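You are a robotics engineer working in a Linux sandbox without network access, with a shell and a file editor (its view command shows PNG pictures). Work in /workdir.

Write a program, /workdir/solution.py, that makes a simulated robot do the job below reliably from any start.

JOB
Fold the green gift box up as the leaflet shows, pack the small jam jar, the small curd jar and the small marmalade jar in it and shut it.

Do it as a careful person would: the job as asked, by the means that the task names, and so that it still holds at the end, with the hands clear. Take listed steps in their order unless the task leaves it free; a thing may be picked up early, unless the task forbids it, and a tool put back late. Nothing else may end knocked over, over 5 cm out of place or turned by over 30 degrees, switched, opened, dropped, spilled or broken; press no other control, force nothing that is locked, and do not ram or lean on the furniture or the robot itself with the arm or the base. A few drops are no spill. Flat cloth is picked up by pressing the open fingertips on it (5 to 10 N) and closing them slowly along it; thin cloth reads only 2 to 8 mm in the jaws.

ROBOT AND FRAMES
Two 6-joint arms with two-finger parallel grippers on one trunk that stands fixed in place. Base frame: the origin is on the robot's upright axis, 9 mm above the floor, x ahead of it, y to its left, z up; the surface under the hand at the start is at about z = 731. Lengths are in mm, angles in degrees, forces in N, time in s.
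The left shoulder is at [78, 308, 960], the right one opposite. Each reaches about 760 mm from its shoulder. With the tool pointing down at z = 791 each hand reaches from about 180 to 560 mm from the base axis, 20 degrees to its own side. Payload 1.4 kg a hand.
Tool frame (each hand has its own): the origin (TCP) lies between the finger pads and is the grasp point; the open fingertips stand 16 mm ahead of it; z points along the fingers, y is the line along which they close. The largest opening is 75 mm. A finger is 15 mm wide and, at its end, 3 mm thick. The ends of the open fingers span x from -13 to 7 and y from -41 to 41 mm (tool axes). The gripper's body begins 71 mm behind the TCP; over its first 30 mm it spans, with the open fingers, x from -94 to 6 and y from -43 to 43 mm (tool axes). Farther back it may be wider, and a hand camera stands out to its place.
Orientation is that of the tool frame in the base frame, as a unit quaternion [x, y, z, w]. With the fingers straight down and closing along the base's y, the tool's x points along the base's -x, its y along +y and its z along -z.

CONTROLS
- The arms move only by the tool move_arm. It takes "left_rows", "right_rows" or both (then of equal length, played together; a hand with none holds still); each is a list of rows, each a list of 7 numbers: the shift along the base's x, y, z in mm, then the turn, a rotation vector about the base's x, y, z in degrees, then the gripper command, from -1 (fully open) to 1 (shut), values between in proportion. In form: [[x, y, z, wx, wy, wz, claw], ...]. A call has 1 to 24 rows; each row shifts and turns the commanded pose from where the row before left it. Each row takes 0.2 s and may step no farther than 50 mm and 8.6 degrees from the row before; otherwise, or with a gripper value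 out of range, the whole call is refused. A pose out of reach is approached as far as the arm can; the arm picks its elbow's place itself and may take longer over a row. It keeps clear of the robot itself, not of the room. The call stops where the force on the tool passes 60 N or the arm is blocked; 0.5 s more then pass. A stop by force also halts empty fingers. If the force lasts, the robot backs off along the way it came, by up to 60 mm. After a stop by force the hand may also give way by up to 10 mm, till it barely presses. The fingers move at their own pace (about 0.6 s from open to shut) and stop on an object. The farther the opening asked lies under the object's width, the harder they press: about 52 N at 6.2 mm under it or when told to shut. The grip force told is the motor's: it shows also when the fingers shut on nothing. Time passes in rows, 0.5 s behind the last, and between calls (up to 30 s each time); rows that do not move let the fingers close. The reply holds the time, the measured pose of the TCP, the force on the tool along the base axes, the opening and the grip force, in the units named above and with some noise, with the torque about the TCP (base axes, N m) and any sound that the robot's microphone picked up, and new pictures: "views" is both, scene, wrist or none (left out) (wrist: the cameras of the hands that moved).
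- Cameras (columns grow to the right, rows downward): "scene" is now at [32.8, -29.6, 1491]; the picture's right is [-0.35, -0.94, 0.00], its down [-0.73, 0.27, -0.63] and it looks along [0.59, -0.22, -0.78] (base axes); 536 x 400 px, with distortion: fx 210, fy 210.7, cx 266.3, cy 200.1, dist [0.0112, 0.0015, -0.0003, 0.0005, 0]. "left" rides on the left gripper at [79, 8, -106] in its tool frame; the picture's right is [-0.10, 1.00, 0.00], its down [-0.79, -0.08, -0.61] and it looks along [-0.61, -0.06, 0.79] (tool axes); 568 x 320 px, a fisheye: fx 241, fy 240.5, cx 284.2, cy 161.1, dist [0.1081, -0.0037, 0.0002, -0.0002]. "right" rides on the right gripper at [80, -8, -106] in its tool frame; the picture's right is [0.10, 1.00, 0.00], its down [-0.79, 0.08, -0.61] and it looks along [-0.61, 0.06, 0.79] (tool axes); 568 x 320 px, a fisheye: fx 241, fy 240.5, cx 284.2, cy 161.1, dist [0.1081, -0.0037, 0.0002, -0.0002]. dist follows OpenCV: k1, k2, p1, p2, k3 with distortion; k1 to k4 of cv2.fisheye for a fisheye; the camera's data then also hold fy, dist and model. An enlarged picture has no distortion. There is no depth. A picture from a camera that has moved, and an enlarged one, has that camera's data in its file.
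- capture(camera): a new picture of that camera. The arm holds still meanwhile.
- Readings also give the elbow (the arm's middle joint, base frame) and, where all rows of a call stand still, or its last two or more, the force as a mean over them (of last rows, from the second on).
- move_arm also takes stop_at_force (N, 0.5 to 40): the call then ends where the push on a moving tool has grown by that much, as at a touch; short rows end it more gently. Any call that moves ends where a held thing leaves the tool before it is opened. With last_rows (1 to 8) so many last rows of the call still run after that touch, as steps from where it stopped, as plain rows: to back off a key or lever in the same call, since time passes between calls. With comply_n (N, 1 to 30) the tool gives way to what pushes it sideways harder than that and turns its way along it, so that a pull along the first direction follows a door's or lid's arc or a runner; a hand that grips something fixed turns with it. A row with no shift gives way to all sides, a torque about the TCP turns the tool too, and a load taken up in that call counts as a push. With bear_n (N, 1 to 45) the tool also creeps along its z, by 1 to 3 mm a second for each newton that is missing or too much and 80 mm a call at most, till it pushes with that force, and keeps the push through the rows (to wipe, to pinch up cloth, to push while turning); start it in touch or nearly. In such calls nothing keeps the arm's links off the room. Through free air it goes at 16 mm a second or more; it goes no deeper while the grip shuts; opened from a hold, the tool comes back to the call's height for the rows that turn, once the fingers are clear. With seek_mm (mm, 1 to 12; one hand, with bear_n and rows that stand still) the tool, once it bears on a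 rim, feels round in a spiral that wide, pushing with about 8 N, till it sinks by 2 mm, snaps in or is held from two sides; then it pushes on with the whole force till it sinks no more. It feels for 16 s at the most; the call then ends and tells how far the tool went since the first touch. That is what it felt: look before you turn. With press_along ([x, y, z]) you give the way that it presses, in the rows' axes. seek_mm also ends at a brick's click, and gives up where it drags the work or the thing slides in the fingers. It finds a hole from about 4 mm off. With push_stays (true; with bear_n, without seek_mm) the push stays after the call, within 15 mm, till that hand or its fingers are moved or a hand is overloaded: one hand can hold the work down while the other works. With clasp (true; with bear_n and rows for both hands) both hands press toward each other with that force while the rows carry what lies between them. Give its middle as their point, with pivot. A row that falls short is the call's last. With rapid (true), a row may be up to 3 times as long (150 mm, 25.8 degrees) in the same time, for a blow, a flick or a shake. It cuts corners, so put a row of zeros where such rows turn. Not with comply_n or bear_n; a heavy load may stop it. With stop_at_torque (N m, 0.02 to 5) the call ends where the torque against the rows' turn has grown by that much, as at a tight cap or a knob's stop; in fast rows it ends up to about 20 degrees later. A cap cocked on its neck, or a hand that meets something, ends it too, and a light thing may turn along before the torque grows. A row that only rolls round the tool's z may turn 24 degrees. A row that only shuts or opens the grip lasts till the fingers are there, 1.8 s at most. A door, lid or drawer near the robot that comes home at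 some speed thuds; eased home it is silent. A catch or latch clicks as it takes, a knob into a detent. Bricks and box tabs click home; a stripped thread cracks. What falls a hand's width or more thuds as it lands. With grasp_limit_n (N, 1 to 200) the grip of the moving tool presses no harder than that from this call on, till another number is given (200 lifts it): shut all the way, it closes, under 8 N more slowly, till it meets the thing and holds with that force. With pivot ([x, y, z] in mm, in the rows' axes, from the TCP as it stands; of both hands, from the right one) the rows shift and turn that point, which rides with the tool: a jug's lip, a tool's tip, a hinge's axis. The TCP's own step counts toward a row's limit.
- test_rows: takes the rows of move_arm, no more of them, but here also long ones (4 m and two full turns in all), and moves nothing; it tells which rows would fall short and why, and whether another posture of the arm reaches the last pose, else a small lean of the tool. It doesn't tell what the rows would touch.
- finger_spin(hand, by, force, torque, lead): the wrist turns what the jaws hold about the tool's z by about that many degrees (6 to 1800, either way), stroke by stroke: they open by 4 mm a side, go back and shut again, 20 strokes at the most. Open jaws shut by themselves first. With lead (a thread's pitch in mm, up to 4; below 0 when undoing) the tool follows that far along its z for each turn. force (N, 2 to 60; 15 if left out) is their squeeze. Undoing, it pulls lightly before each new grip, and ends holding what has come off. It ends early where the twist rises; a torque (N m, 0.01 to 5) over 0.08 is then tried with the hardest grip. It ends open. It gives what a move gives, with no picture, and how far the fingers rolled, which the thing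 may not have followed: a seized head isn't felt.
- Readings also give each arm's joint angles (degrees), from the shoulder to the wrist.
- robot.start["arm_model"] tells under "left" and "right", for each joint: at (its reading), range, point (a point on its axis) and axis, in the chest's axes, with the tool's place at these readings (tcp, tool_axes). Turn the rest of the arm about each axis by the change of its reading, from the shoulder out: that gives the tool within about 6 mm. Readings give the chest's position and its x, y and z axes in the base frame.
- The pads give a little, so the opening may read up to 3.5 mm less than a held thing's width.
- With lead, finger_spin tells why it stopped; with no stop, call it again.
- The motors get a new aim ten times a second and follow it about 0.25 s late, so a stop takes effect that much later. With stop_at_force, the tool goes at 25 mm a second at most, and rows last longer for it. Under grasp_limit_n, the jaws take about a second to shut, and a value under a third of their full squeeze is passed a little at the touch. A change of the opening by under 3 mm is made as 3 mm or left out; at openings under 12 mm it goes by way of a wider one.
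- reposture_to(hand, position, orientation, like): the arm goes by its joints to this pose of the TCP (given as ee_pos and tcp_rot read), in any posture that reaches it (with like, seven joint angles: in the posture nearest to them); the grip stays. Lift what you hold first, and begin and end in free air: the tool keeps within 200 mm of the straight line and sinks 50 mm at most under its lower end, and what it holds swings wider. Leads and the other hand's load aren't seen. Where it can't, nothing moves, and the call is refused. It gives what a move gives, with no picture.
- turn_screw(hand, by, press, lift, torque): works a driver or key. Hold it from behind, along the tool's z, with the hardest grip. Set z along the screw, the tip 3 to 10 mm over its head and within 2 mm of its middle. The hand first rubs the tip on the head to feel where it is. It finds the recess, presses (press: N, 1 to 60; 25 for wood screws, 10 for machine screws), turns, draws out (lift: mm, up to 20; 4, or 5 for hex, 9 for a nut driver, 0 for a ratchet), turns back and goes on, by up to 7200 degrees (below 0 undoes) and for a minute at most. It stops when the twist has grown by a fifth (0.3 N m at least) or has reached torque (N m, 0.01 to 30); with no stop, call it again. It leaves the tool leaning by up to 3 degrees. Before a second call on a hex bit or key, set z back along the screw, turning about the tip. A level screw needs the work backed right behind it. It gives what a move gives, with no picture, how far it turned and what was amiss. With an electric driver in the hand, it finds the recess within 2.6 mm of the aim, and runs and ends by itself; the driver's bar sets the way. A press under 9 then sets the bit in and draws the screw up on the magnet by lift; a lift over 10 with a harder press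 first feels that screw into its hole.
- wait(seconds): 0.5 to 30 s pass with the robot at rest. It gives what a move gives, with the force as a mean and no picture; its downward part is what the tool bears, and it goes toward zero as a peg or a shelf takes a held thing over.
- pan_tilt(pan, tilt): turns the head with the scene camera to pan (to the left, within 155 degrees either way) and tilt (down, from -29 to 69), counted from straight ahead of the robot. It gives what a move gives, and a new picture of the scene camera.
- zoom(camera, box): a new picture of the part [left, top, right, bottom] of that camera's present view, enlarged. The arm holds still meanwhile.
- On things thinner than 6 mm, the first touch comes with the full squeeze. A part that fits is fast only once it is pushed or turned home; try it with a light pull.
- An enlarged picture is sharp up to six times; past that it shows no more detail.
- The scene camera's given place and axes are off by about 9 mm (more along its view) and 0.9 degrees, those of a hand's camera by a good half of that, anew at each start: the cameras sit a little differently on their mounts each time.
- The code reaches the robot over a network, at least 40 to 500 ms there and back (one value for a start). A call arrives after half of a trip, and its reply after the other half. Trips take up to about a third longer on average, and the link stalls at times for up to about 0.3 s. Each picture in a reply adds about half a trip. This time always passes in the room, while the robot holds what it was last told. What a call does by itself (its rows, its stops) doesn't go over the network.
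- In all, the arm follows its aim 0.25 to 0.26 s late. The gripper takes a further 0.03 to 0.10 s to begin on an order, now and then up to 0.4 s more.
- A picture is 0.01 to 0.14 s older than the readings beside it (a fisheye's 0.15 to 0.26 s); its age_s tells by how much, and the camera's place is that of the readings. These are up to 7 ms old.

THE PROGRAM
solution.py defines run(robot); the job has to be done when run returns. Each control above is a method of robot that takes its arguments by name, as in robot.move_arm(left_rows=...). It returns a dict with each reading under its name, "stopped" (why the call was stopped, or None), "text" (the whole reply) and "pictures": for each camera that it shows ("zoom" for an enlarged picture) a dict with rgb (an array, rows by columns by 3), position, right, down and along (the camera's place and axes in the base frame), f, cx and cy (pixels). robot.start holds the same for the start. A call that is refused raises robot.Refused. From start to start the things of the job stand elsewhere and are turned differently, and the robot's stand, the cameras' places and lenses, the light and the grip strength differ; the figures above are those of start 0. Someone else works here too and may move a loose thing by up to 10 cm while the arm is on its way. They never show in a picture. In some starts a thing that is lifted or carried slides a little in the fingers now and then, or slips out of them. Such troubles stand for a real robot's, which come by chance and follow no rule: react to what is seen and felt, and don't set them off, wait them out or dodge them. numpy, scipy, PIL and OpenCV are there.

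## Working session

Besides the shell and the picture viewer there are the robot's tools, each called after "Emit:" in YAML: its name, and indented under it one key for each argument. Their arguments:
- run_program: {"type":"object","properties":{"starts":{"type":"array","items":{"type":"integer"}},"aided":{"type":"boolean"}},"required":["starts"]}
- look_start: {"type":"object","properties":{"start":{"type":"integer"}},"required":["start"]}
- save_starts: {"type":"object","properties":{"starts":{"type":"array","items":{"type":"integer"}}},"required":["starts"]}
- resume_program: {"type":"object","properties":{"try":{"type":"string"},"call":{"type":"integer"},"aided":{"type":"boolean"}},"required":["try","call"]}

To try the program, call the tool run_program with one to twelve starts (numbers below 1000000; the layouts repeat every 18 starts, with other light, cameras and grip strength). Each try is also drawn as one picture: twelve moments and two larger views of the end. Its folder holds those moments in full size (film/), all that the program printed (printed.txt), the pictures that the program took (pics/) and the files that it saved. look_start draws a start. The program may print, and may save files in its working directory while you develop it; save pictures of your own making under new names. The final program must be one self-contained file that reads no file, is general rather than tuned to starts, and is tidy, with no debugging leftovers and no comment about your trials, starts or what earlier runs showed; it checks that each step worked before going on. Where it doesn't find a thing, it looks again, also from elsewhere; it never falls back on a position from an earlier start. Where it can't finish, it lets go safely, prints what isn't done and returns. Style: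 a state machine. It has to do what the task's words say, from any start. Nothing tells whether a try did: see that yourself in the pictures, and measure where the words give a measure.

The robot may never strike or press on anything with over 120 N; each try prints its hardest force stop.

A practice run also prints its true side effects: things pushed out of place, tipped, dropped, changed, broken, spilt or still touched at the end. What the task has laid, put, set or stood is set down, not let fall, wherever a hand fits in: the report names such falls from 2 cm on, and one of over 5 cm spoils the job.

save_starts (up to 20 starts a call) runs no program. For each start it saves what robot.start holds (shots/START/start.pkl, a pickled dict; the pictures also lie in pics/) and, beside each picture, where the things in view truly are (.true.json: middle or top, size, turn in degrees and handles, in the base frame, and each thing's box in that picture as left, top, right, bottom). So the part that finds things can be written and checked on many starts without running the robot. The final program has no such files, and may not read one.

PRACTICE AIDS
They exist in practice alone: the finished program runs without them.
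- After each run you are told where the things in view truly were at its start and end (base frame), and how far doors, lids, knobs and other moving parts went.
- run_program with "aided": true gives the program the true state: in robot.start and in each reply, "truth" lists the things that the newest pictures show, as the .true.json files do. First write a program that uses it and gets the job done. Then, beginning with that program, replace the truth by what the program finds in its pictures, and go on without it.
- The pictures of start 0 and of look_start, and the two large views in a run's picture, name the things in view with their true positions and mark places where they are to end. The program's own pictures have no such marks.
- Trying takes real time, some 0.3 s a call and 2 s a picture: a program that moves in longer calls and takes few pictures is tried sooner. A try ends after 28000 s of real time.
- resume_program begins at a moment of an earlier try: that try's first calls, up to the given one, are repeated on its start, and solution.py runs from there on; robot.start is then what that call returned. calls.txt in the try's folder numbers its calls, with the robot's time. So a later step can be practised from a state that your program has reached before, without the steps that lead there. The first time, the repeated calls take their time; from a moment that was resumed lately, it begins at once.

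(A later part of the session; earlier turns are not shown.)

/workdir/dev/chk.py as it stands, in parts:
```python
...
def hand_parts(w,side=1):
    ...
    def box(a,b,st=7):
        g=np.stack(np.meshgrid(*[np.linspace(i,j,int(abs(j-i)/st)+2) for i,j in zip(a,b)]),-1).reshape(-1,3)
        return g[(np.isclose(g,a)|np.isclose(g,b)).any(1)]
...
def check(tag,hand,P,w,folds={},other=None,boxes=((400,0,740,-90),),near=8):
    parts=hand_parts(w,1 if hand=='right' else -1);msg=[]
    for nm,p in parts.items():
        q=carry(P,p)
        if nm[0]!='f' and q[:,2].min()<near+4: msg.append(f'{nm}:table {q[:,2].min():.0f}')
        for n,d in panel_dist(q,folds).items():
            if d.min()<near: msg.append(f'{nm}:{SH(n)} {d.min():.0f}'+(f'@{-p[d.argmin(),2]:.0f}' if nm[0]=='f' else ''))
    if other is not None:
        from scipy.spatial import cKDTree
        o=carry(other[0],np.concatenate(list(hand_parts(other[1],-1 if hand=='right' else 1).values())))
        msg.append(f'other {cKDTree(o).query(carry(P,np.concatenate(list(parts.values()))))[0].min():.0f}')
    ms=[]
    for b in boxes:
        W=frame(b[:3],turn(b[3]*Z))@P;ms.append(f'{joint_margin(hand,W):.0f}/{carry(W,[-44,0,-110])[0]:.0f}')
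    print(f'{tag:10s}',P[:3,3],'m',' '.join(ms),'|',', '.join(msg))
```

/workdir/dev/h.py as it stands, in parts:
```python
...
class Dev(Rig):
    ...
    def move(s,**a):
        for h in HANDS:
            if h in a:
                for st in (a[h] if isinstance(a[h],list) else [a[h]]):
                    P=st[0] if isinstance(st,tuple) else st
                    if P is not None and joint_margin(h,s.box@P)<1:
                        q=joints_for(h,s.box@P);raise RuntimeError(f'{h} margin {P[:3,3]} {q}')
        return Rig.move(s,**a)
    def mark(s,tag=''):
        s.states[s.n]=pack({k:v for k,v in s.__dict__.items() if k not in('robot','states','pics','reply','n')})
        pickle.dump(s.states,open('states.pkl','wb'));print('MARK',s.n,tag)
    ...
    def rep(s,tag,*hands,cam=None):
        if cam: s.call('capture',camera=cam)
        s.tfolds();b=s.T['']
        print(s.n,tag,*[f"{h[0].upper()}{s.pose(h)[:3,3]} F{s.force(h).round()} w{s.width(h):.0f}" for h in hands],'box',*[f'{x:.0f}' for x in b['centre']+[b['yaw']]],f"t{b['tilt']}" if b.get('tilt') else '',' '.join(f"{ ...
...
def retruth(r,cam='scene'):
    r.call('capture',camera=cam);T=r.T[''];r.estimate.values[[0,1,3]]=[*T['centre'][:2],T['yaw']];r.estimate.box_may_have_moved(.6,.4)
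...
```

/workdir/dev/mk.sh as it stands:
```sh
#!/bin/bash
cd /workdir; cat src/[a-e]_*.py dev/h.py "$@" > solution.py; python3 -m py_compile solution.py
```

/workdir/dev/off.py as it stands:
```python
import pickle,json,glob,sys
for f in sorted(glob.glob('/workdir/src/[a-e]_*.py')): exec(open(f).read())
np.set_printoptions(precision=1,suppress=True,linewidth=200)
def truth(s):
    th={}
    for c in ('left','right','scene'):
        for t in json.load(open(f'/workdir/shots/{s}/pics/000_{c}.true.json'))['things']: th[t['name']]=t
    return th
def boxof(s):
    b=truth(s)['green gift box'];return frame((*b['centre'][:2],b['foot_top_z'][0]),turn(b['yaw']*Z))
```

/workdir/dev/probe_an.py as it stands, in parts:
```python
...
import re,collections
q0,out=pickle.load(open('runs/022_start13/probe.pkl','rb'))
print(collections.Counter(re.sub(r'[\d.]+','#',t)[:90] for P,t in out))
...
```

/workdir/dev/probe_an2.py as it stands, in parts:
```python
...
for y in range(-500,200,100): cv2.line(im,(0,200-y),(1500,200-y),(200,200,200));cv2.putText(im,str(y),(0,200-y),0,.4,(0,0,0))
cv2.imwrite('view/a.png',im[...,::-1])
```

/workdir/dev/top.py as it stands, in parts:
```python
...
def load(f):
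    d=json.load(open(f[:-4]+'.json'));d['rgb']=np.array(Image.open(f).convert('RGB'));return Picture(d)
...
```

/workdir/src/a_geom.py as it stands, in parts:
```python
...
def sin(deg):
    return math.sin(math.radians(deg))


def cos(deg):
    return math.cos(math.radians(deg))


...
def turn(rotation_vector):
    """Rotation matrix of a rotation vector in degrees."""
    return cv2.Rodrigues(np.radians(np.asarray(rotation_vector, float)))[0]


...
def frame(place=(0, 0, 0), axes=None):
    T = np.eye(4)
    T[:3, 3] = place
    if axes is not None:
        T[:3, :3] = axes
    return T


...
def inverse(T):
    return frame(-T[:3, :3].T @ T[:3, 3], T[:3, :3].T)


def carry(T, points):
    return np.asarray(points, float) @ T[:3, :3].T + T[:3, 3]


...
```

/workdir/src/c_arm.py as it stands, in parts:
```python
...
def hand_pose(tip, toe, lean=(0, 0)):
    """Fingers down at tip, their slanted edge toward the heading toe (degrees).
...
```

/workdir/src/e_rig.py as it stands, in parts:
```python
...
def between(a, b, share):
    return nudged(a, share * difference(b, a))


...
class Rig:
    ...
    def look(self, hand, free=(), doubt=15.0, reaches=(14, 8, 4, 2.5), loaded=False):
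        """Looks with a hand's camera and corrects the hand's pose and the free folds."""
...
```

```bash
cd /workdir && cat > dev/probe_an3.py <<'EOF'
exec(open('/workdir/dev/chk.py').read())
from scipy.optimize import minimize
q0,out=pickle.load(open('runs/022_start13/probe.pkl','rb'))
hit=np.array(['body' in t for P,t in out]);Ps=np.array([P for P,t in out])
parts=hand_parts(75)
for nm,p in parts.items():
    mx=np.array([carry(P,p)[:,0].min() for P in Ps]);th=np.arange(50,300,2);e=[((mx<t)!=hit).sum() for t in th];print(nm,th[np.argmin(e)],min(e))
im=np.full((500,1500,3),255,np.uint8)
for k,names in enumerate((['f+','f-'],['f+','f-','body'],['f+','f-','body','wrist'])):
    p=np.concatenate([parts[n] for n in names])
    for P,h in zip(Ps,hit):
        q=carry(P,p);a=q[q[:,0].argmin()];cv2.circle(im,(int(500*k+a[0]*1.5),int(130-a[1]*.7)),2,(255,0,0) if h else (0,150,0),-1)
    for x in range(0,330,50): cv2.line(im,(int(500*k+x*1.5),0),(int(500*k+x*1.5),800),(0,0,0) if x==0 else (200,200,200));cv2.putText(im,str(x),(int(500*k+x*1.5),12),0,.4,(0,0,0))
cv2.imwrite('view/a.png',im[...,::-1])
def dist(p):
    c=np.einsum('nij,j->ni',Ps[:,:3,:3],p[:3])+Ps[:,:3,3]
    return c[:,0]-p[3]-p[4]*(c[:,2]-850)/100-p[5]*((c[:,2]-850)/100)**2-p[6]*(c[:,1]/300)-p[7]*(c[:,1]/300)**2
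f=lambda p:np.logaddexp(0,np.where(hit,1,-1)*dist(p)/4).sum()
s=minimize(f,[-20,0,-80,230,0,0,0,0]);d=dist(s.x);print(s.x,((d<0)!=hit).sum(),np.sort(d[hit])[-8:],np.sort(d[~hit])[:8])
EOF
python3 dev/probe_an3.py
```

```text
f+ 168 88
f- 208 76
body 176 54
wrist 184 83
cam 186 119
[ -19.6   -2.6 -103.   247.1  -36.5  -13.2   11.7    6.9] 31 [ 5.7  6.4  7.2  9.4 16.9 17.6 21.5 33.5] [-32.7 -23.8 -15.6 -11.1  -9.3  -6.9  -4.2  -3.6]
```

View /workdir/view/a.png

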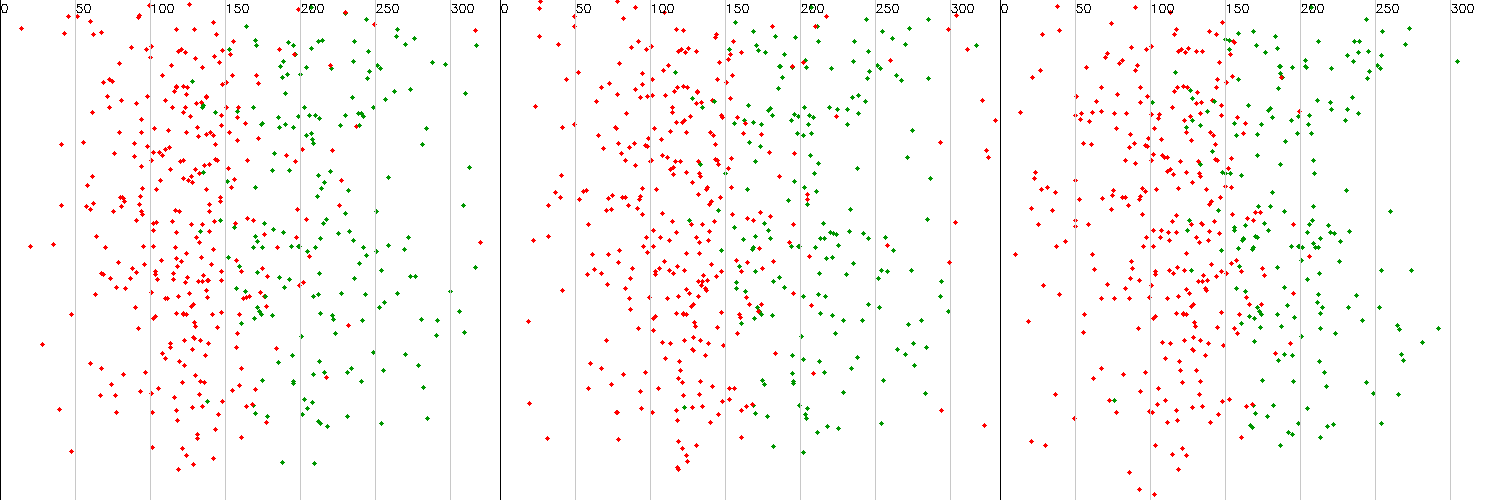

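```bash
cd /workdir && sed -i 's/carry(W,\[-44,0,-110\])\[0\]/body_gap(W)/' dev/chk.py && cat >> dev/chk.py <<'EOF'
def body_gap(W):
    c=carry(W,[-20,0,-103]);h=(c[2]-850)/100;return c[0]-247+36.5*h+13*max(h,-1.4)**2
def mirror(P): return np.diag([-1.,1,1,1])@P@np.diag([1.,-1,1,1])
def padpose(tip,toe,lean,op,out):
    P=hand_pose(tip,toe,lean);s=np.sign(P[:3,1]@out)
    return P@frame((0,-s*op/2,0))
EOF
cat > dev/e15.py <<'EOF'
def run(robot):
    r=Dev(robot,('023_start10',8));zt=r.box[2,3]
    S=lambda u,z:hand_pose([u,77,z],90,(5,-25))
    r.move(left=(mirror(S(150,90)),0),right=S(150,90),rest=1)
    r.move(left=mirror(S(150,20)),right=S(150,20),rest=2);print(r.look('left'),r.look('right'))
    r.move(left=mirror(S(150,-4)),right=S(150,-4),speed=40,rest=1)
    r.move(left=mirror(S(134,-4)),right=S(134,-4),speed=40,rest=2);r.rep('squeeze','left','right',cam='scene')
    G=inverse(r.box)@frame((400,0,zt),turn(-90*Z))
    r.move(left=[between(np.eye(4),G,t)@mirror(S(134,-4)) for t in (.25,.5,.75,1)],right=[between(np.eye(4),G,t)@S(134,-4) for t in (.25,.5,.75,1)],speed=50,rest=2)
    retruth(r);r.rep('moved','left','right')
    r.move(left=[mirror(S(152,0)),mirror(S(152,100))],right=[S(152,0),S(152,100)],rest=2);retruth(r);print(r.look('left'),r.look('right'));r.rep('free','left','right');r.mark()
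EOF
dev/mk.sh dev/e15.py
cat > /tmp/c1.py <<'EOF'
exec(open('/workdir/dev/chk.py').read())
pin=mirror(hand_pose([25,25,3],180,(20,12)))
check('pin','left',pin,30)
for a in (0,30,60,80):
    check(f'front{a}','right',padpose([30,-51.5-63*cos(a),63*sin(a)-2],180,(10,-8),45,-Y),45,{'front':a},(pin,30))
pin=mirror(hand_pose([25,10,3],180,(25,0)))
check('pin','left',pin,50,{'front':30,'back':70})
for l in (20,30,35):
  check(f'wingP2','right',padpose([136,172,0],90,(8,-l),45,X),45,{'front':30},(pin,50))
for a,l in ((10,(48,-30)),(30,(52,-25)),(50,(55,-15)),(70,(58,-5))):
    check(f'hook{a}','right',hand_pose([95,51.5+110*cos(a)+4*sin(a),110*sin(a)-4*cos(a)],90,l),0,{'front':30,'back':a,'right wing':45},(pin,50))
EOF
python3 /tmp/c1.py
```

```text
pin        [-25.  25.   3.] m 35/198 | f+:bottom 0@0, f+:back 6@9, f-:bottom 1@0
front0     [ 30.3 -92.2   1.1] m 59/44 | f+:front 0@3, f-:front 0@0, other 57
front30    [ 30.3 -83.8  32.6] m 62/65 | f+:front 0@3, other 50
front60    [ 30.3 -60.7  55.7] m 57/99 | f+:front 0@0, other 27
front80    [ 30.3 -40.2  63.2] m 54/123 | f+:front 0@0, other 9
pin        [-25.  10.   3.] m 63/161 | f+:bottom 0@0, f-:bottom 0@0
wingP2     [113.7 171.5   3.1] m 28/307 | f+:lid 6@0, f+:rw 1@0, f-:rw 0@0, other 90
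wingP2     [113.7 171.2   3. ] m 48/287 | f+:lid 6@0, f+:rw 0@0, f-:rw 0@0, other 76
wingP2     [113.7 171.1   2.9] m 55/277 | f+:lid 6@0, f+:rw 0@0, f-:rw 0@0, other 71
hook10     [ 95.  160.5  15.2] m 49/276 | f+:rw 0@45, cam:table 9, cam:ri 6, other 110
hook30     [ 95.  148.8  51.5] m 43/284 | f+:rw 0@45, other 111
hook50     [ 95.  125.3  81.7] m 37/288 | f+:rw 4@48, other 97
hook70     [ 95.   92.9 102. ] m 31/279 | f+:rw 5@0, f-:rw 7@0, other 74
```

Emit:
resume_program:
  try: "023_start10"
  call: 8
  aided: true

```text
start 10: the program ran to its end; ended at 36 s after 13 calls; force stops 0; side effects: none; picture: runs/024_start10/film.png
truly, at the start (base frame, mm): green gift box middle [378.0, 13.0, 750.0], turned -66.0 degrees; small jam jar middle [547.0, 221.0, 768.0], turned -179.0 degrees; green gift box inside top [381.0, 14.0, 751.0], turned -66.0 degrees; small curd jar middle [448.0, 307.0, 768.0], turned 30.0 degrees; small marmalade jar middle [609.0, -188.0, 768.0], turned 60.0 degrees; green gift box right front ear middle [350.0, -124.0, 750.0], turned to -0.0 degrees (shut 90.0, open 0.0); green gift box front wall middle [302.0, -22.0, 750.0], turned to 0.0 degrees (shut 90.0, open 0.0); green gift box right outer wall middle [429.0, -101.0, 750.0], turned to -0.0 degrees (shut 90.0, open 0.0); green gift box right wall top middle [444.0, -133.0, 750.0], turned to -0.0 degrees (shut 90.0, open 0.0); green gift box right inner wall middle [458.0, -164.0, 750.0], turned to -0.0 degrees (shut 90.0, open 0.0); green gift box right back ear middle [498.0, -56.0, 750.0], turned to 0.0 degrees (shut 90.0, open 0.0); green gift box left front ear middle [257.0, 81.0, 750.0], turned to -0.0 degrees (shut 90.0, open 0.0); green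 gift box back wall middle [454.0, 47.0, 750.0], turned to -0.0 degrees (shut 90.0, open 0.0); green gift box left outer wall middle [326.0, 126.0, 750.0], turned to -0.0 degrees (shut 90.0, open 0.0); green gift box left wall top middle [312.0, 158.0, 750.0], turned to -0.0 degrees (shut 90.0, open 0.0); green gift box left back ear middle [406.0, 149.0, 750.0], turned to 0.0 degrees (shut 90.0, open 0.0)
truly, at the end (base frame, mm): green gift box middle [371.0, 10.0, 750.0], turned -69.0 degrees; small jam jar middle [547.0, 221.0, 768.0], turned -179.0 degrees; green gift box inside top [375.0, 12.0, 751.0], turned -69.0 degrees; small curd jar middle [418.0, 444.0, 768.0], turned 31.0 degrees; small marmalade jar middle [609.0, -188.0, 768.0], turned 60.0 degrees; green gift box right back ear middle [487.0, -66.0, 750.0], turned to 0.0 degrees (shut 90.0, open 0.0); green gift box left back ear middle [407.0, 144.0, 750.0], turned to 0.0 degrees (shut 90.0, open 0.0); green gift box left wall top middle [314.0, 160.0, 750.0], turned to -0.0 degrees (shut 90.0, open 0.0); green gift box right wall top middle [428.0, -139.0, 750.0], turned to -0.0 degrees (shut 90.0, open 0.0); green gift box left outer wall middle [326.0, 127.0, 750.0], turned to 0.0 degrees (shut 90.0, open 0.0); green gift box right outer wall middle [415.0, -107.0, 750.0], turned to -0.0 degrees (shut 90.0, open 0.0); green gift box left inner wall middle [302.0, 191.0, 750.0], turned to -0.0 degrees (shut 90.0, open 0.0); green gift box right inner wall middle [440.0, -171.0, 750.0], turned to 0.0 degrees (shut 90.0, open 0.0); green gift box right lid wing middle [562.0, -30.0, 750.0], turned to 0.0 degrees (shut 90.0, open 0.0); green gift box left lid wing middle [487.0, 167.0, 750.0],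 turned to 0.0 degrees (shut 90.0, open 0.0); green gift box left front ear middle [255.0, 86.0, 750.0], turned to 0.0 degrees (shut 90.0, open 0.0)
truly, parts that move: green gift box right front ear turns from 90 (shut) to 0 (open) degrees: -0 at the start, -0 to -0 on the way, 0 at the end; green gift box front wall turns from 90 (shut) to 0 (open) degrees: 0 at the start, 0 to 0 on the way, 0 at the end; green gift box right outer wall turns from 90 (shut) to 0 (open) degrees: -0 at the start, -0 to -0 on the way, -0 at the end; green gift box right wall top turns from 90 (shut) to 0 (open) degrees: -0 at the start, -0 to -0 on the way, -0 at the end; green gift box right inner wall turns from 90 (shut) to 0 (open) degrees: -0 at the start, -0 to -0 on the way, 0 at the end; green gift box right back ear turns from 90 (shut) to 0 (open) degrees: 0 at the start, 0 to 0 on the way, 0 at the end; green gift box left front ear turns from 90 (shut) to 0 (open) degrees: -0 at the start, -0 to -0 on the way, 0 at the end; green gift box back wall turns from 90 (shut) to 0 (open) degrees: -0 at the start, -0 to -0 on the way, -0 at the end
[180, 211] [174, 206]
15 squeeze L[-146.6   75.8    2.4] F[-6. -4.  9.] w0 R[147.   78.7   2.2] F[ 3. -0.  4.] w0 box 378 13 750 -66  
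17 moved L[-144.    78.3    0.1] F[-11. -11.  19.] w0 R[168.2  58.3   2.5] F[-0.  4. -0.] w0 box 371 10 750 -69  
[221, 223] [219, 221]
21 free L[-154.3   73.5   96.5] F[-1.  0. -2.] w0 R[154.4  76.4  96.1] F[-0.  0. -2.] w0 box 371 10 750 -69  
MARK 21
```

```bash
cd /workdir; ls; ls src dev; wc -l src/* dev/*; cat src/a_geom.py
```

```text
__pycache__
dev
pics
runs
shots
solution.py
src
start0
view
dev:
base.py
body.pkl
cal.pkl
cal1.py
cal2.py
chk.py
e1.py
e10.py
e11.py
e12.py
e13.py
e14.py
e15.py
e2.py
e3.py
e4.py
e5.py
e6.py
e7.py
e8.py
e9.py
fing.py
fing2.py
geo0.py
gr.py
h.py
ll.py
mk.sh
montage.py
off.py
ortho.npy
ortho.py
outl.py
probe_an.py
probe_an2.py
probe_an3.py
sil.py
top.py
top2.py

src:
a_geom.py
b_cam.py
c_arm.py
d_see.py
e_rig.py
    139 src/a_geom.py
     94 src/b_cam.py
    112 src/c_arm.py
     91 src/d_see.py
    177 src/e_rig.py
     55 dev/base.py
    138 dev/body.pkl
   1416 dev/cal.pkl
     20 dev/cal1.py
     22 dev/cal2.py
     51 dev/chk.py
     20 dev/e1.py
     17 dev/e10.py
     20 dev/e11.py
     13 dev/e12.py
     10 dev/e13.py
     14 dev/e14.py
     11 dev/e15.py
     20 dev/e2.py
     28 dev/e3.py
     20 dev/e4.py
     19 dev/e5.py
     12 dev/e6.py
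     21 dev/e7.py
     18 dev/e8.py
     14 dev/e9.py
     17 dev/fing.py
     56 dev/fing2.py
     21 dev/geo0.py
     25 dev/gr.py
     65 dev/h.py
      4 dev/ll.py
      2 dev/mk.sh
     15 dev/montage.py
     10 dev/off.py
    438 dev/ortho.npy
     15 dev/ortho.py
     25 dev/outl.py
     23 dev/probe_an.py
     14 dev/probe_an2.py
     19 dev/probe_an3.py
     48 dev/sil.py
     20 dev/top.py
     20 dev/top2.py
   3409 total
import math

import cv2
import numpy as np
from scipy.spatial.transform import Rotation

X, Y, Z = np.eye(3)
HANDS = ("left", "right")


# ---------------------------------------------------------------- frames

def vec(*values):
    return np.array(values, float)


def unit(v):
    return np.asarray(v, float) / np.linalg.norm(v)


def sin(deg):
    return math.sin(math.radians(deg))


def cos(deg):
    return math.cos(math.radians(deg))


def wrap(deg):
    return (deg + 180.0) % 360.0 - 180.0


def turn(rotation_vector):
    """Rotation matrix of a rotation vector in degrees."""
    return cv2.Rodrigues(np.radians(np.asarray(rotation_vector, float)))[0]


def turn_of(matrix):
    """Rotation vector, in degrees, of a rotation matrix."""
    return np.degrees(Rotation.from_matrix(matrix).as_rotvec())


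def frame(place=(0, 0, 0), axes=None):
    T = np.eye(4)
    T[:3, 3] = place
    if axes is not None:
        T[:3, :3] = axes
    return T


def about(point, rotation_vector):
    """The motion that turns space about an axis through the point."""
    R = turn(rotation_vector)
    return frame(point - R @ point, R)


def inverse(T):
    return frame(-T[:3, :3].T @ T[:3, 3], T[:3, :3].T)


def carry(T, points):
    return np.asarray(points, float) @ T[:3, :3].T + T[:3, 3]


def heading(T):
    return math.degrees(math.atan2(T[1, 0], T[0, 0]))


# ---------------------------------------------------------------- the box
# Box frame: origin on the table under the middle of the bottom, x along the
# front wall to its right end, y toward the lid, z up. Outlines are those of
# the flat blank.

BOARD = 3.0
HALF_X, HALF_Y, WALL = 93.3, 51.5, 63.0
EAR_X, TOP_X, INNER_X, END_X = 90.1, 156.3, 163.1, 224.5
LID_Y, FLAP_Y, END_Y, WING_X = 114.4, 214.3, 270.3, 82.0


def both_halves(half):
    return half + [(-x, y) for x, y in reversed(half)]


def blank_panels():
    """name: (parent, point on the hinge, hinge axis, outline)"""
    ear = [(EAR_X, 55), (133.5, 55), (137.3, 59), (137.3, 96), (112.7, 110.3), (EAR_X, 111.8)]
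    wing = [(WING_X, 117.5), (91, 118.5), (102.3, 123), (109, 127.5), (119, 137), (127.6, 147),
            (136, 159), (136, 187.6), (WING_X, 206.6)]
    inner = [(INNER_X, 48), (END_X, 45.2), (END_X, -45.2), (INNER_X, -48)]
    panels = {
        "bottom": (None, None, None, both_halves([(HALF_X, -HALF_Y), (HALF_X, HALF_Y)])),
        "front": ("bottom", (0, -HALF_Y), -X, both_halves(
            [(4.2, -104), (9.4, -108.3), (11.3, -LID_Y), (90.3, -LID_Y), (90.3, -HALF_Y)])),
        "back": ("bottom", (0, HALF_Y), X, both_halves([(90.3, HALF_Y), (90.3, LID_Y)])),
        "lid": ("back", (0, LID_Y), X, both_halves([(82.5, LID_Y), (82.5, FLAP_Y)])),
        "flap": ("lid", (0, FLAP_Y), X, both_halves(
            [(77.2, FLAP_Y), (77.2, 249), (75.6, 257), (70.7, 264), (64, 268.5), (55, END_Y)])),
    }
    for side, s in (("left", -1), ("right", 1)):
        def add(name, parent, hinge, outline):
            panels[f"{side} {name}"] = (parent, (s * hinge, 0), -s * Y,
                                        [(s * x, y) for x, y in outline])
        add("front ear", "front", EAR_X, [(x, -y) for x, y in ear])
        add("back ear", "back", EAR_X, ear)
        add("wing", "lid", WING_X, wing)
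        add("outer", "bottom", HALF_X, [(HALF_X, 52.2), (TOP_X, 52.2), (TOP_X, -52.2), (HALF_X, -52.2)])
        add("top", f"{side} outer", TOP_X, [(TOP_X, 48.2), (INNER_X, 48), (INNER_X, -48), (TOP_X, -48.2)])
        add("inner", f"{side} top", INNER_X, inner)
    return panels


PANELS = blank_panels()
CREASES = [name for name in PANELS if name != "bottom"]


def panel_frames(folds):
    """For each panel, the motion from the flat blank to its folded place."""
    frames = {}
    for name, (parent, point, axis, _) in PANELS.items():
        if parent is None:
            frames[name] = np.eye(4)
        else:
            frames[name] = frames[parent] @ about(vec(*point, BOARD / 2), axis * folds.get(name, 0.0))
    return frames


def along_outline(corners, spacing):
    """Points along a closed outline, and the outline's direction at each."""
    corners = np.asarray(corners, float)
    points, directions = [], []
    for a, b in zip(corners, np.roll(corners, -1, 0)):
        count = max(1, round(np.linalg.norm(b - a) / spacing))
        points += [a + (b - a) * (i + 0.5) / count for i in range(count)]
        directions += [unit(b - a)] * count
    return np.array(points), np.array(directions)


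def at_height(points, z):
    return np.column_stack([points, np.full(len(points), z)])
```

```bash
cd /workdir; cat src/b_cam.py src/c_arm.py
```

```text
# ---------------------------------------------------------------- pictures

class Picture:
    """A picture with its lens; pose is the camera's frame as the robot reads it."""

    def __init__(self, data):
        self.rgb = np.asarray(data["rgb"], np.float32)
        self.height, self.width = self.rgb.shape[:2]
        axes = np.column_stack([data["right"], data["down"], data["along"]])
        self.pose = frame(data["position"], Rotation.from_matrix(axes).as_matrix())
        self.focal = vec(data["f"], data.get("fy", data["f"]))
        self.centre = vec(data["cx"], data["cy"])
        self.model = data.get("model")
        self.dist = np.asarray(data.get("dist", np.zeros(5)), float)

    def project(self, points):
        """Pixels of points given in the camera's frame."""
        x, y, z = np.asarray(points, float).T
        k = self.dist
        if self.model == "fisheye":
            radius = np.hypot(x, y) + 1e-9
            angle = np.minimum(np.arctan2(radius, z), 1.75)
            a2 = angle * angle
            scale = angle * (1 + a2 * (k[0] + a2 * (k[1] + a2 * (k[2] + a2 * k[3])))) / radius
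            x, y = x * scale, y * scale
        else:
            z = np.maximum(z, 1.0)
            x, y = np.clip(x / z, -4, 4), np.clip(y / z, -4, 4)
            r2 = x * x + y * y
            scale = 1 + r2 * (k[0] + r2 * (k[1] + r2 * k[4]))
            x, y = (x * scale + 2 * k[2] * x * y + k[3] * (r2 + 2 * x * x),
                    y * scale + 2 * k[3] * x * y + k[2] * (r2 + 2 * y * y))
        return np.stack([x, y], -1) * self.focal + self.centre

    def rays(self, pixels):
        """Unit directions, in the camera's frame, of the pixels."""
        pixels = np.asarray(pixels, float).reshape(-1, 1, 2)
        K = np.array([[self.focal[0], 0, self.centre[0]], [0, self.focal[1], self.centre[1]], [0, 0, 1]])
        undo = cv2.fisheye.undistortPoints if self.model == "fisheye" else cv2.undistortPoints
        rays = at_height(undo(pixels, K, self.dist)[:, 0], 1.0)
        return rays / np.linalg.norm(rays, axis=1, keepdims=True)

    def holds(self, pixels, margin):
        inside = np.all((pixels > margin) & (pixels < vec(self.width, self.height) - 1 - margin), -1)
        if self.model == "fisheye":
            inside &= np.linalg.norm((pixels - self.centre) / self.focal, axis=-1) < 1.2
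        return inside

    def colours(self, pixels):
        return sample(self.rgb, pixels)


def sample(image, pixels):
    """Values of the image at an array of pixels whose last axis is (column, row)."""
    pixels = np.asarray(pixels, np.float32)
    if pixels.ndim == 2:
        return sample(image, pixels[:, None])[:, 0]
    return cv2.remap(image, pixels[..., 0], pixels[..., 1], cv2.INTER_LINEAR, borderMode=cv2.BORDER_REPLICATE)


def greenness(rgb):
    """About 0.3 on the card and about 0 on anything grey."""
    r, g, b = np.moveaxis(rgb, -1, 0)
    return (g - 0.75 * r - 0.25 * b) / (g + r + 20.0)


def steepest_rise(profiles, offsets, allowed=True):
    """Where each row of profiles rises most, to a fraction of a step, and by how much."""
    rise = np.zeros_like(profiles)
    rise[:, 2:-2] = profiles[:, 4:] + profiles[:, 3:-1] - profiles[:, 1:-3] - profiles[:, :-4]
    best = np.clip(np.argmax(rise * allowed, 1), 1, len(offsets) - 2)
    rows = np.arange(len(profiles))
    before, peak, after = rise[rows, best - 1], rise[rows, best], rise[rows, best + 1]
    shift = np.clip(0.5 * (after - before) / np.maximum(2 * peak - before - after, 1e-6), -1, 1)
    strength = (rise * allowed)[rows, best]
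    return offsets[best] + shift * (offsets[1] - offsets[0]), strength


def solve(residuals, values, spread, tolerance, rounds=3):
    """Robust least squares; spread is how far each value is expected to lie from zero."""
    values = np.array(values, float)
    for _ in range(rounds):
        error = residuals(values)
        jacobian = np.column_stack([(residuals(values + 1e-2 * step) - error) / 1e-2
                                    for step in np.eye(len(values))])
        change = np.zeros(len(values))
        for _ in range(4):
            weight = 1 / (1 + ((error + jacobian @ change) / tolerance) ** 2) / tolerance ** 2
            information = jacobian.T @ (jacobian * weight[:, None]) + np.diag(1 / spread ** 2)
            change = -np.linalg.solve(information, jacobian.T @ (weight * error) + values / spread ** 2)
        values += change
    return values, np.linalg.inv(information)


# ---------------------------------------------------------------- arms
# A hand's pose is the frame of its fingertips: the tool's axes, with the
# origin midway between the ends of the fingers.

TIP = frame((0.5, 0, 15.5))
FULL_OPENING = 75.0
SHOULDER = {"left": vec(60, 300, 960), "right": vec(60, -300, 960)}
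SHOULDER_OUT, UPPER_ARM, FOREARM, FOREARM_BEND, WRIST_LINK = 20.0, 264.0, 252.2, 13.76, 74.0
WRIST_TO_TIP = vec(44.0, 0, 166.0) + TIP[:3, 3]
LOWEST = vec(-140, -88, 2, -88, -88, -118)
HIGHEST = vec(140, 118, 175, 88, 88, 118)


def joints_for(hand, pose):
    """Swing, shoulder, elbow, pitch, yaw and roll for a pose; None if it is too far."""
    axes = pose[:3, :3]
    wrist = pose[:3, 3] - axes @ WRIST_TO_TIP - SHOULDER[hand]
    swing = math.degrees(math.atan2(wrist[1], wrist[0]))
    back = turn(-swing * Z)
    wrist, axes = back @ wrist, back @ axes
    pitch = math.degrees(math.atan2(axes[0, 2], axes[2, 2])) % 360
    yaw = math.degrees(math.asin(np.clip(-axes[1, 2], -1, 1)))
    rest = (turn(pitch * Y) @ turn(yaw * X)).T @ axes
    roll = math.degrees(math.atan2(rest[1, 0], rest[0, 0]))
    out, up = wrist[0] - SHOULDER_OUT - WRIST_LINK * sin(pitch), wrist[2] - WRIST_LINK * cos(pitch)
    straight = (out * out + up * up - UPPER_ARM ** 2 - FOREARM ** 2) / (2 * UPPER_ARM * FOREARM)
    if abs(straight) >= 1:
        return None
    bend = math.degrees(math.acos(straight))
    shoulder = math.degrees(math.atan2(out, up)
                            - math.atan2(FOREARM * sin(bend), UPPER_ARM + FOREARM * cos(bend)))
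    elbow = bend + FOREARM_BEND
    return vec(swing, shoulder, elbow, pitch - shoulder - elbow, yaw, roll)


def link_frames(hand, q):
    """Frames at the six joints and, last, at the fingertips."""
    steps = ((SHOULDER[hand], Z), (SHOULDER_OUT * X, Y), (UPPER_ARM * Z, Y),
             (FOREARM * vec(-sin(FOREARM_BEND), 0, cos(FOREARM_BEND)), Y),
             (WRIST_LINK * Z, X), (0 * Z, Z))
    frames = [np.eye(4)]
    for (shift, axis), angle in zip(steps, q):
        frames.append(frames[-1] @ frame(shift, turn(axis * angle)))
    return frames[1:] + [frames[-1] @ frame(WRIST_TO_TIP)]


def joint_margin(hand, pose):
    """Degrees between the pose and the nearest end of a joint."""
    q = joints_for(hand, pose)
    if q is None:
        return -90.0
    return float(min((q - LOWEST).min(), (HIGHEST - q).min(), q[2] - FOREARM_BEND - 20))


def hand_pose(tip, toe, lean=(0, 0)):
    """Fingers down at tip, their slanted edge toward the heading toe (degrees).

    lean: degrees by which the wrist is then tipped toward x and toward y.
    """
    upright = turn(toe * Z) @ np.diag([-1.0, 1.0, -1.0])
    return frame(tip, turn((-lean[1], lean[0], 0)) @ upright)


def finger_edges(opening):
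    """Points on the fingers' outline as the hand's camera sees it, and the directions there."""
    corners = np.array([(6.3, 21, -59.5), (6.3, 7.4, -27.1), (6.3, 2.7, -0.3), (6.3, 0, -0.3),
                        (-6.2, 0, -0.3), (-34.3, 1.35, -31.5)]) + (0, opening / 2 + 0.5, 0)
    spans = ((8, 0.03, 0.9), (8, 0.1, 0.92), (2, 0.4, 0.6), (3, 0.3, 0.8), (10, 0.1, 1.0))
    points, directions = [], []
    for side in (-1, 1):
        ends = corners * (1, side, 1)
        for a, b, (count, first, last) in zip(ends, ends[1:], spans):
            points += [a + (b - a) * t for t in np.linspace(first, last, count)]
            directions += [side * unit(b - a)] * count
    return np.array(points), np.array(directions)


def nudged(pose, change):
    """The pose shifted by change[:3] and turned about its own origin by change[3:]."""
    return frame(pose[:3, 3] + change[:3], turn(change[3:6]) @ pose[:3, :3])


def image_normals(picture, points, directions):
    pixels = picture.project(points)
    along = picture.project(points + 0.3 * directions) - pixels
    along /= np.linalg.norm(along, axis=1, keepdims=True) + 1e-9
    return pixels, np.column_stack([-along[:, 1], along[:, 0]])


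def calibrate_mount(picture, nominal, opening):
    """Where the camera truly sits on the hand, from the open fingers in its picture.

    Returns that frame and the share of the fingers' outline that fits it.
    """
    points, directions = finger_edges(opening)
    change = np.zeros(6)
    for reach in (20, 14, 9, 5, 3):
        view = inverse(nudged(nominal, change))
        pixels, normals = image_normals(picture, carry(view, points), directions @ view[:3, :3].T)
        offsets = np.arange(-reach, reach + 0.1, 0.5)
        light = picture.colours(pixels[:, None] + offsets[:, None] * normals[:, None]).max(-1)
        found, strength = steepest_rise(light, offsets, np.roll(light, 4, 1) < 95)
        seen = pixels + found[:, None] * normals

        def residuals(c):
            now = picture.project(carry(inverse(nudged(nominal, c)), points))
            return ((now - seen) * normals).sum(1)[strength > 25]

        change, _ = solve(residuals, change, vec(4, 4, 4, 0.3, 0.3, 0.3), reach / 6)
    return nudged(nominal, change), np.sum(abs(residuals(change)) < 0.6) / len(points)
```

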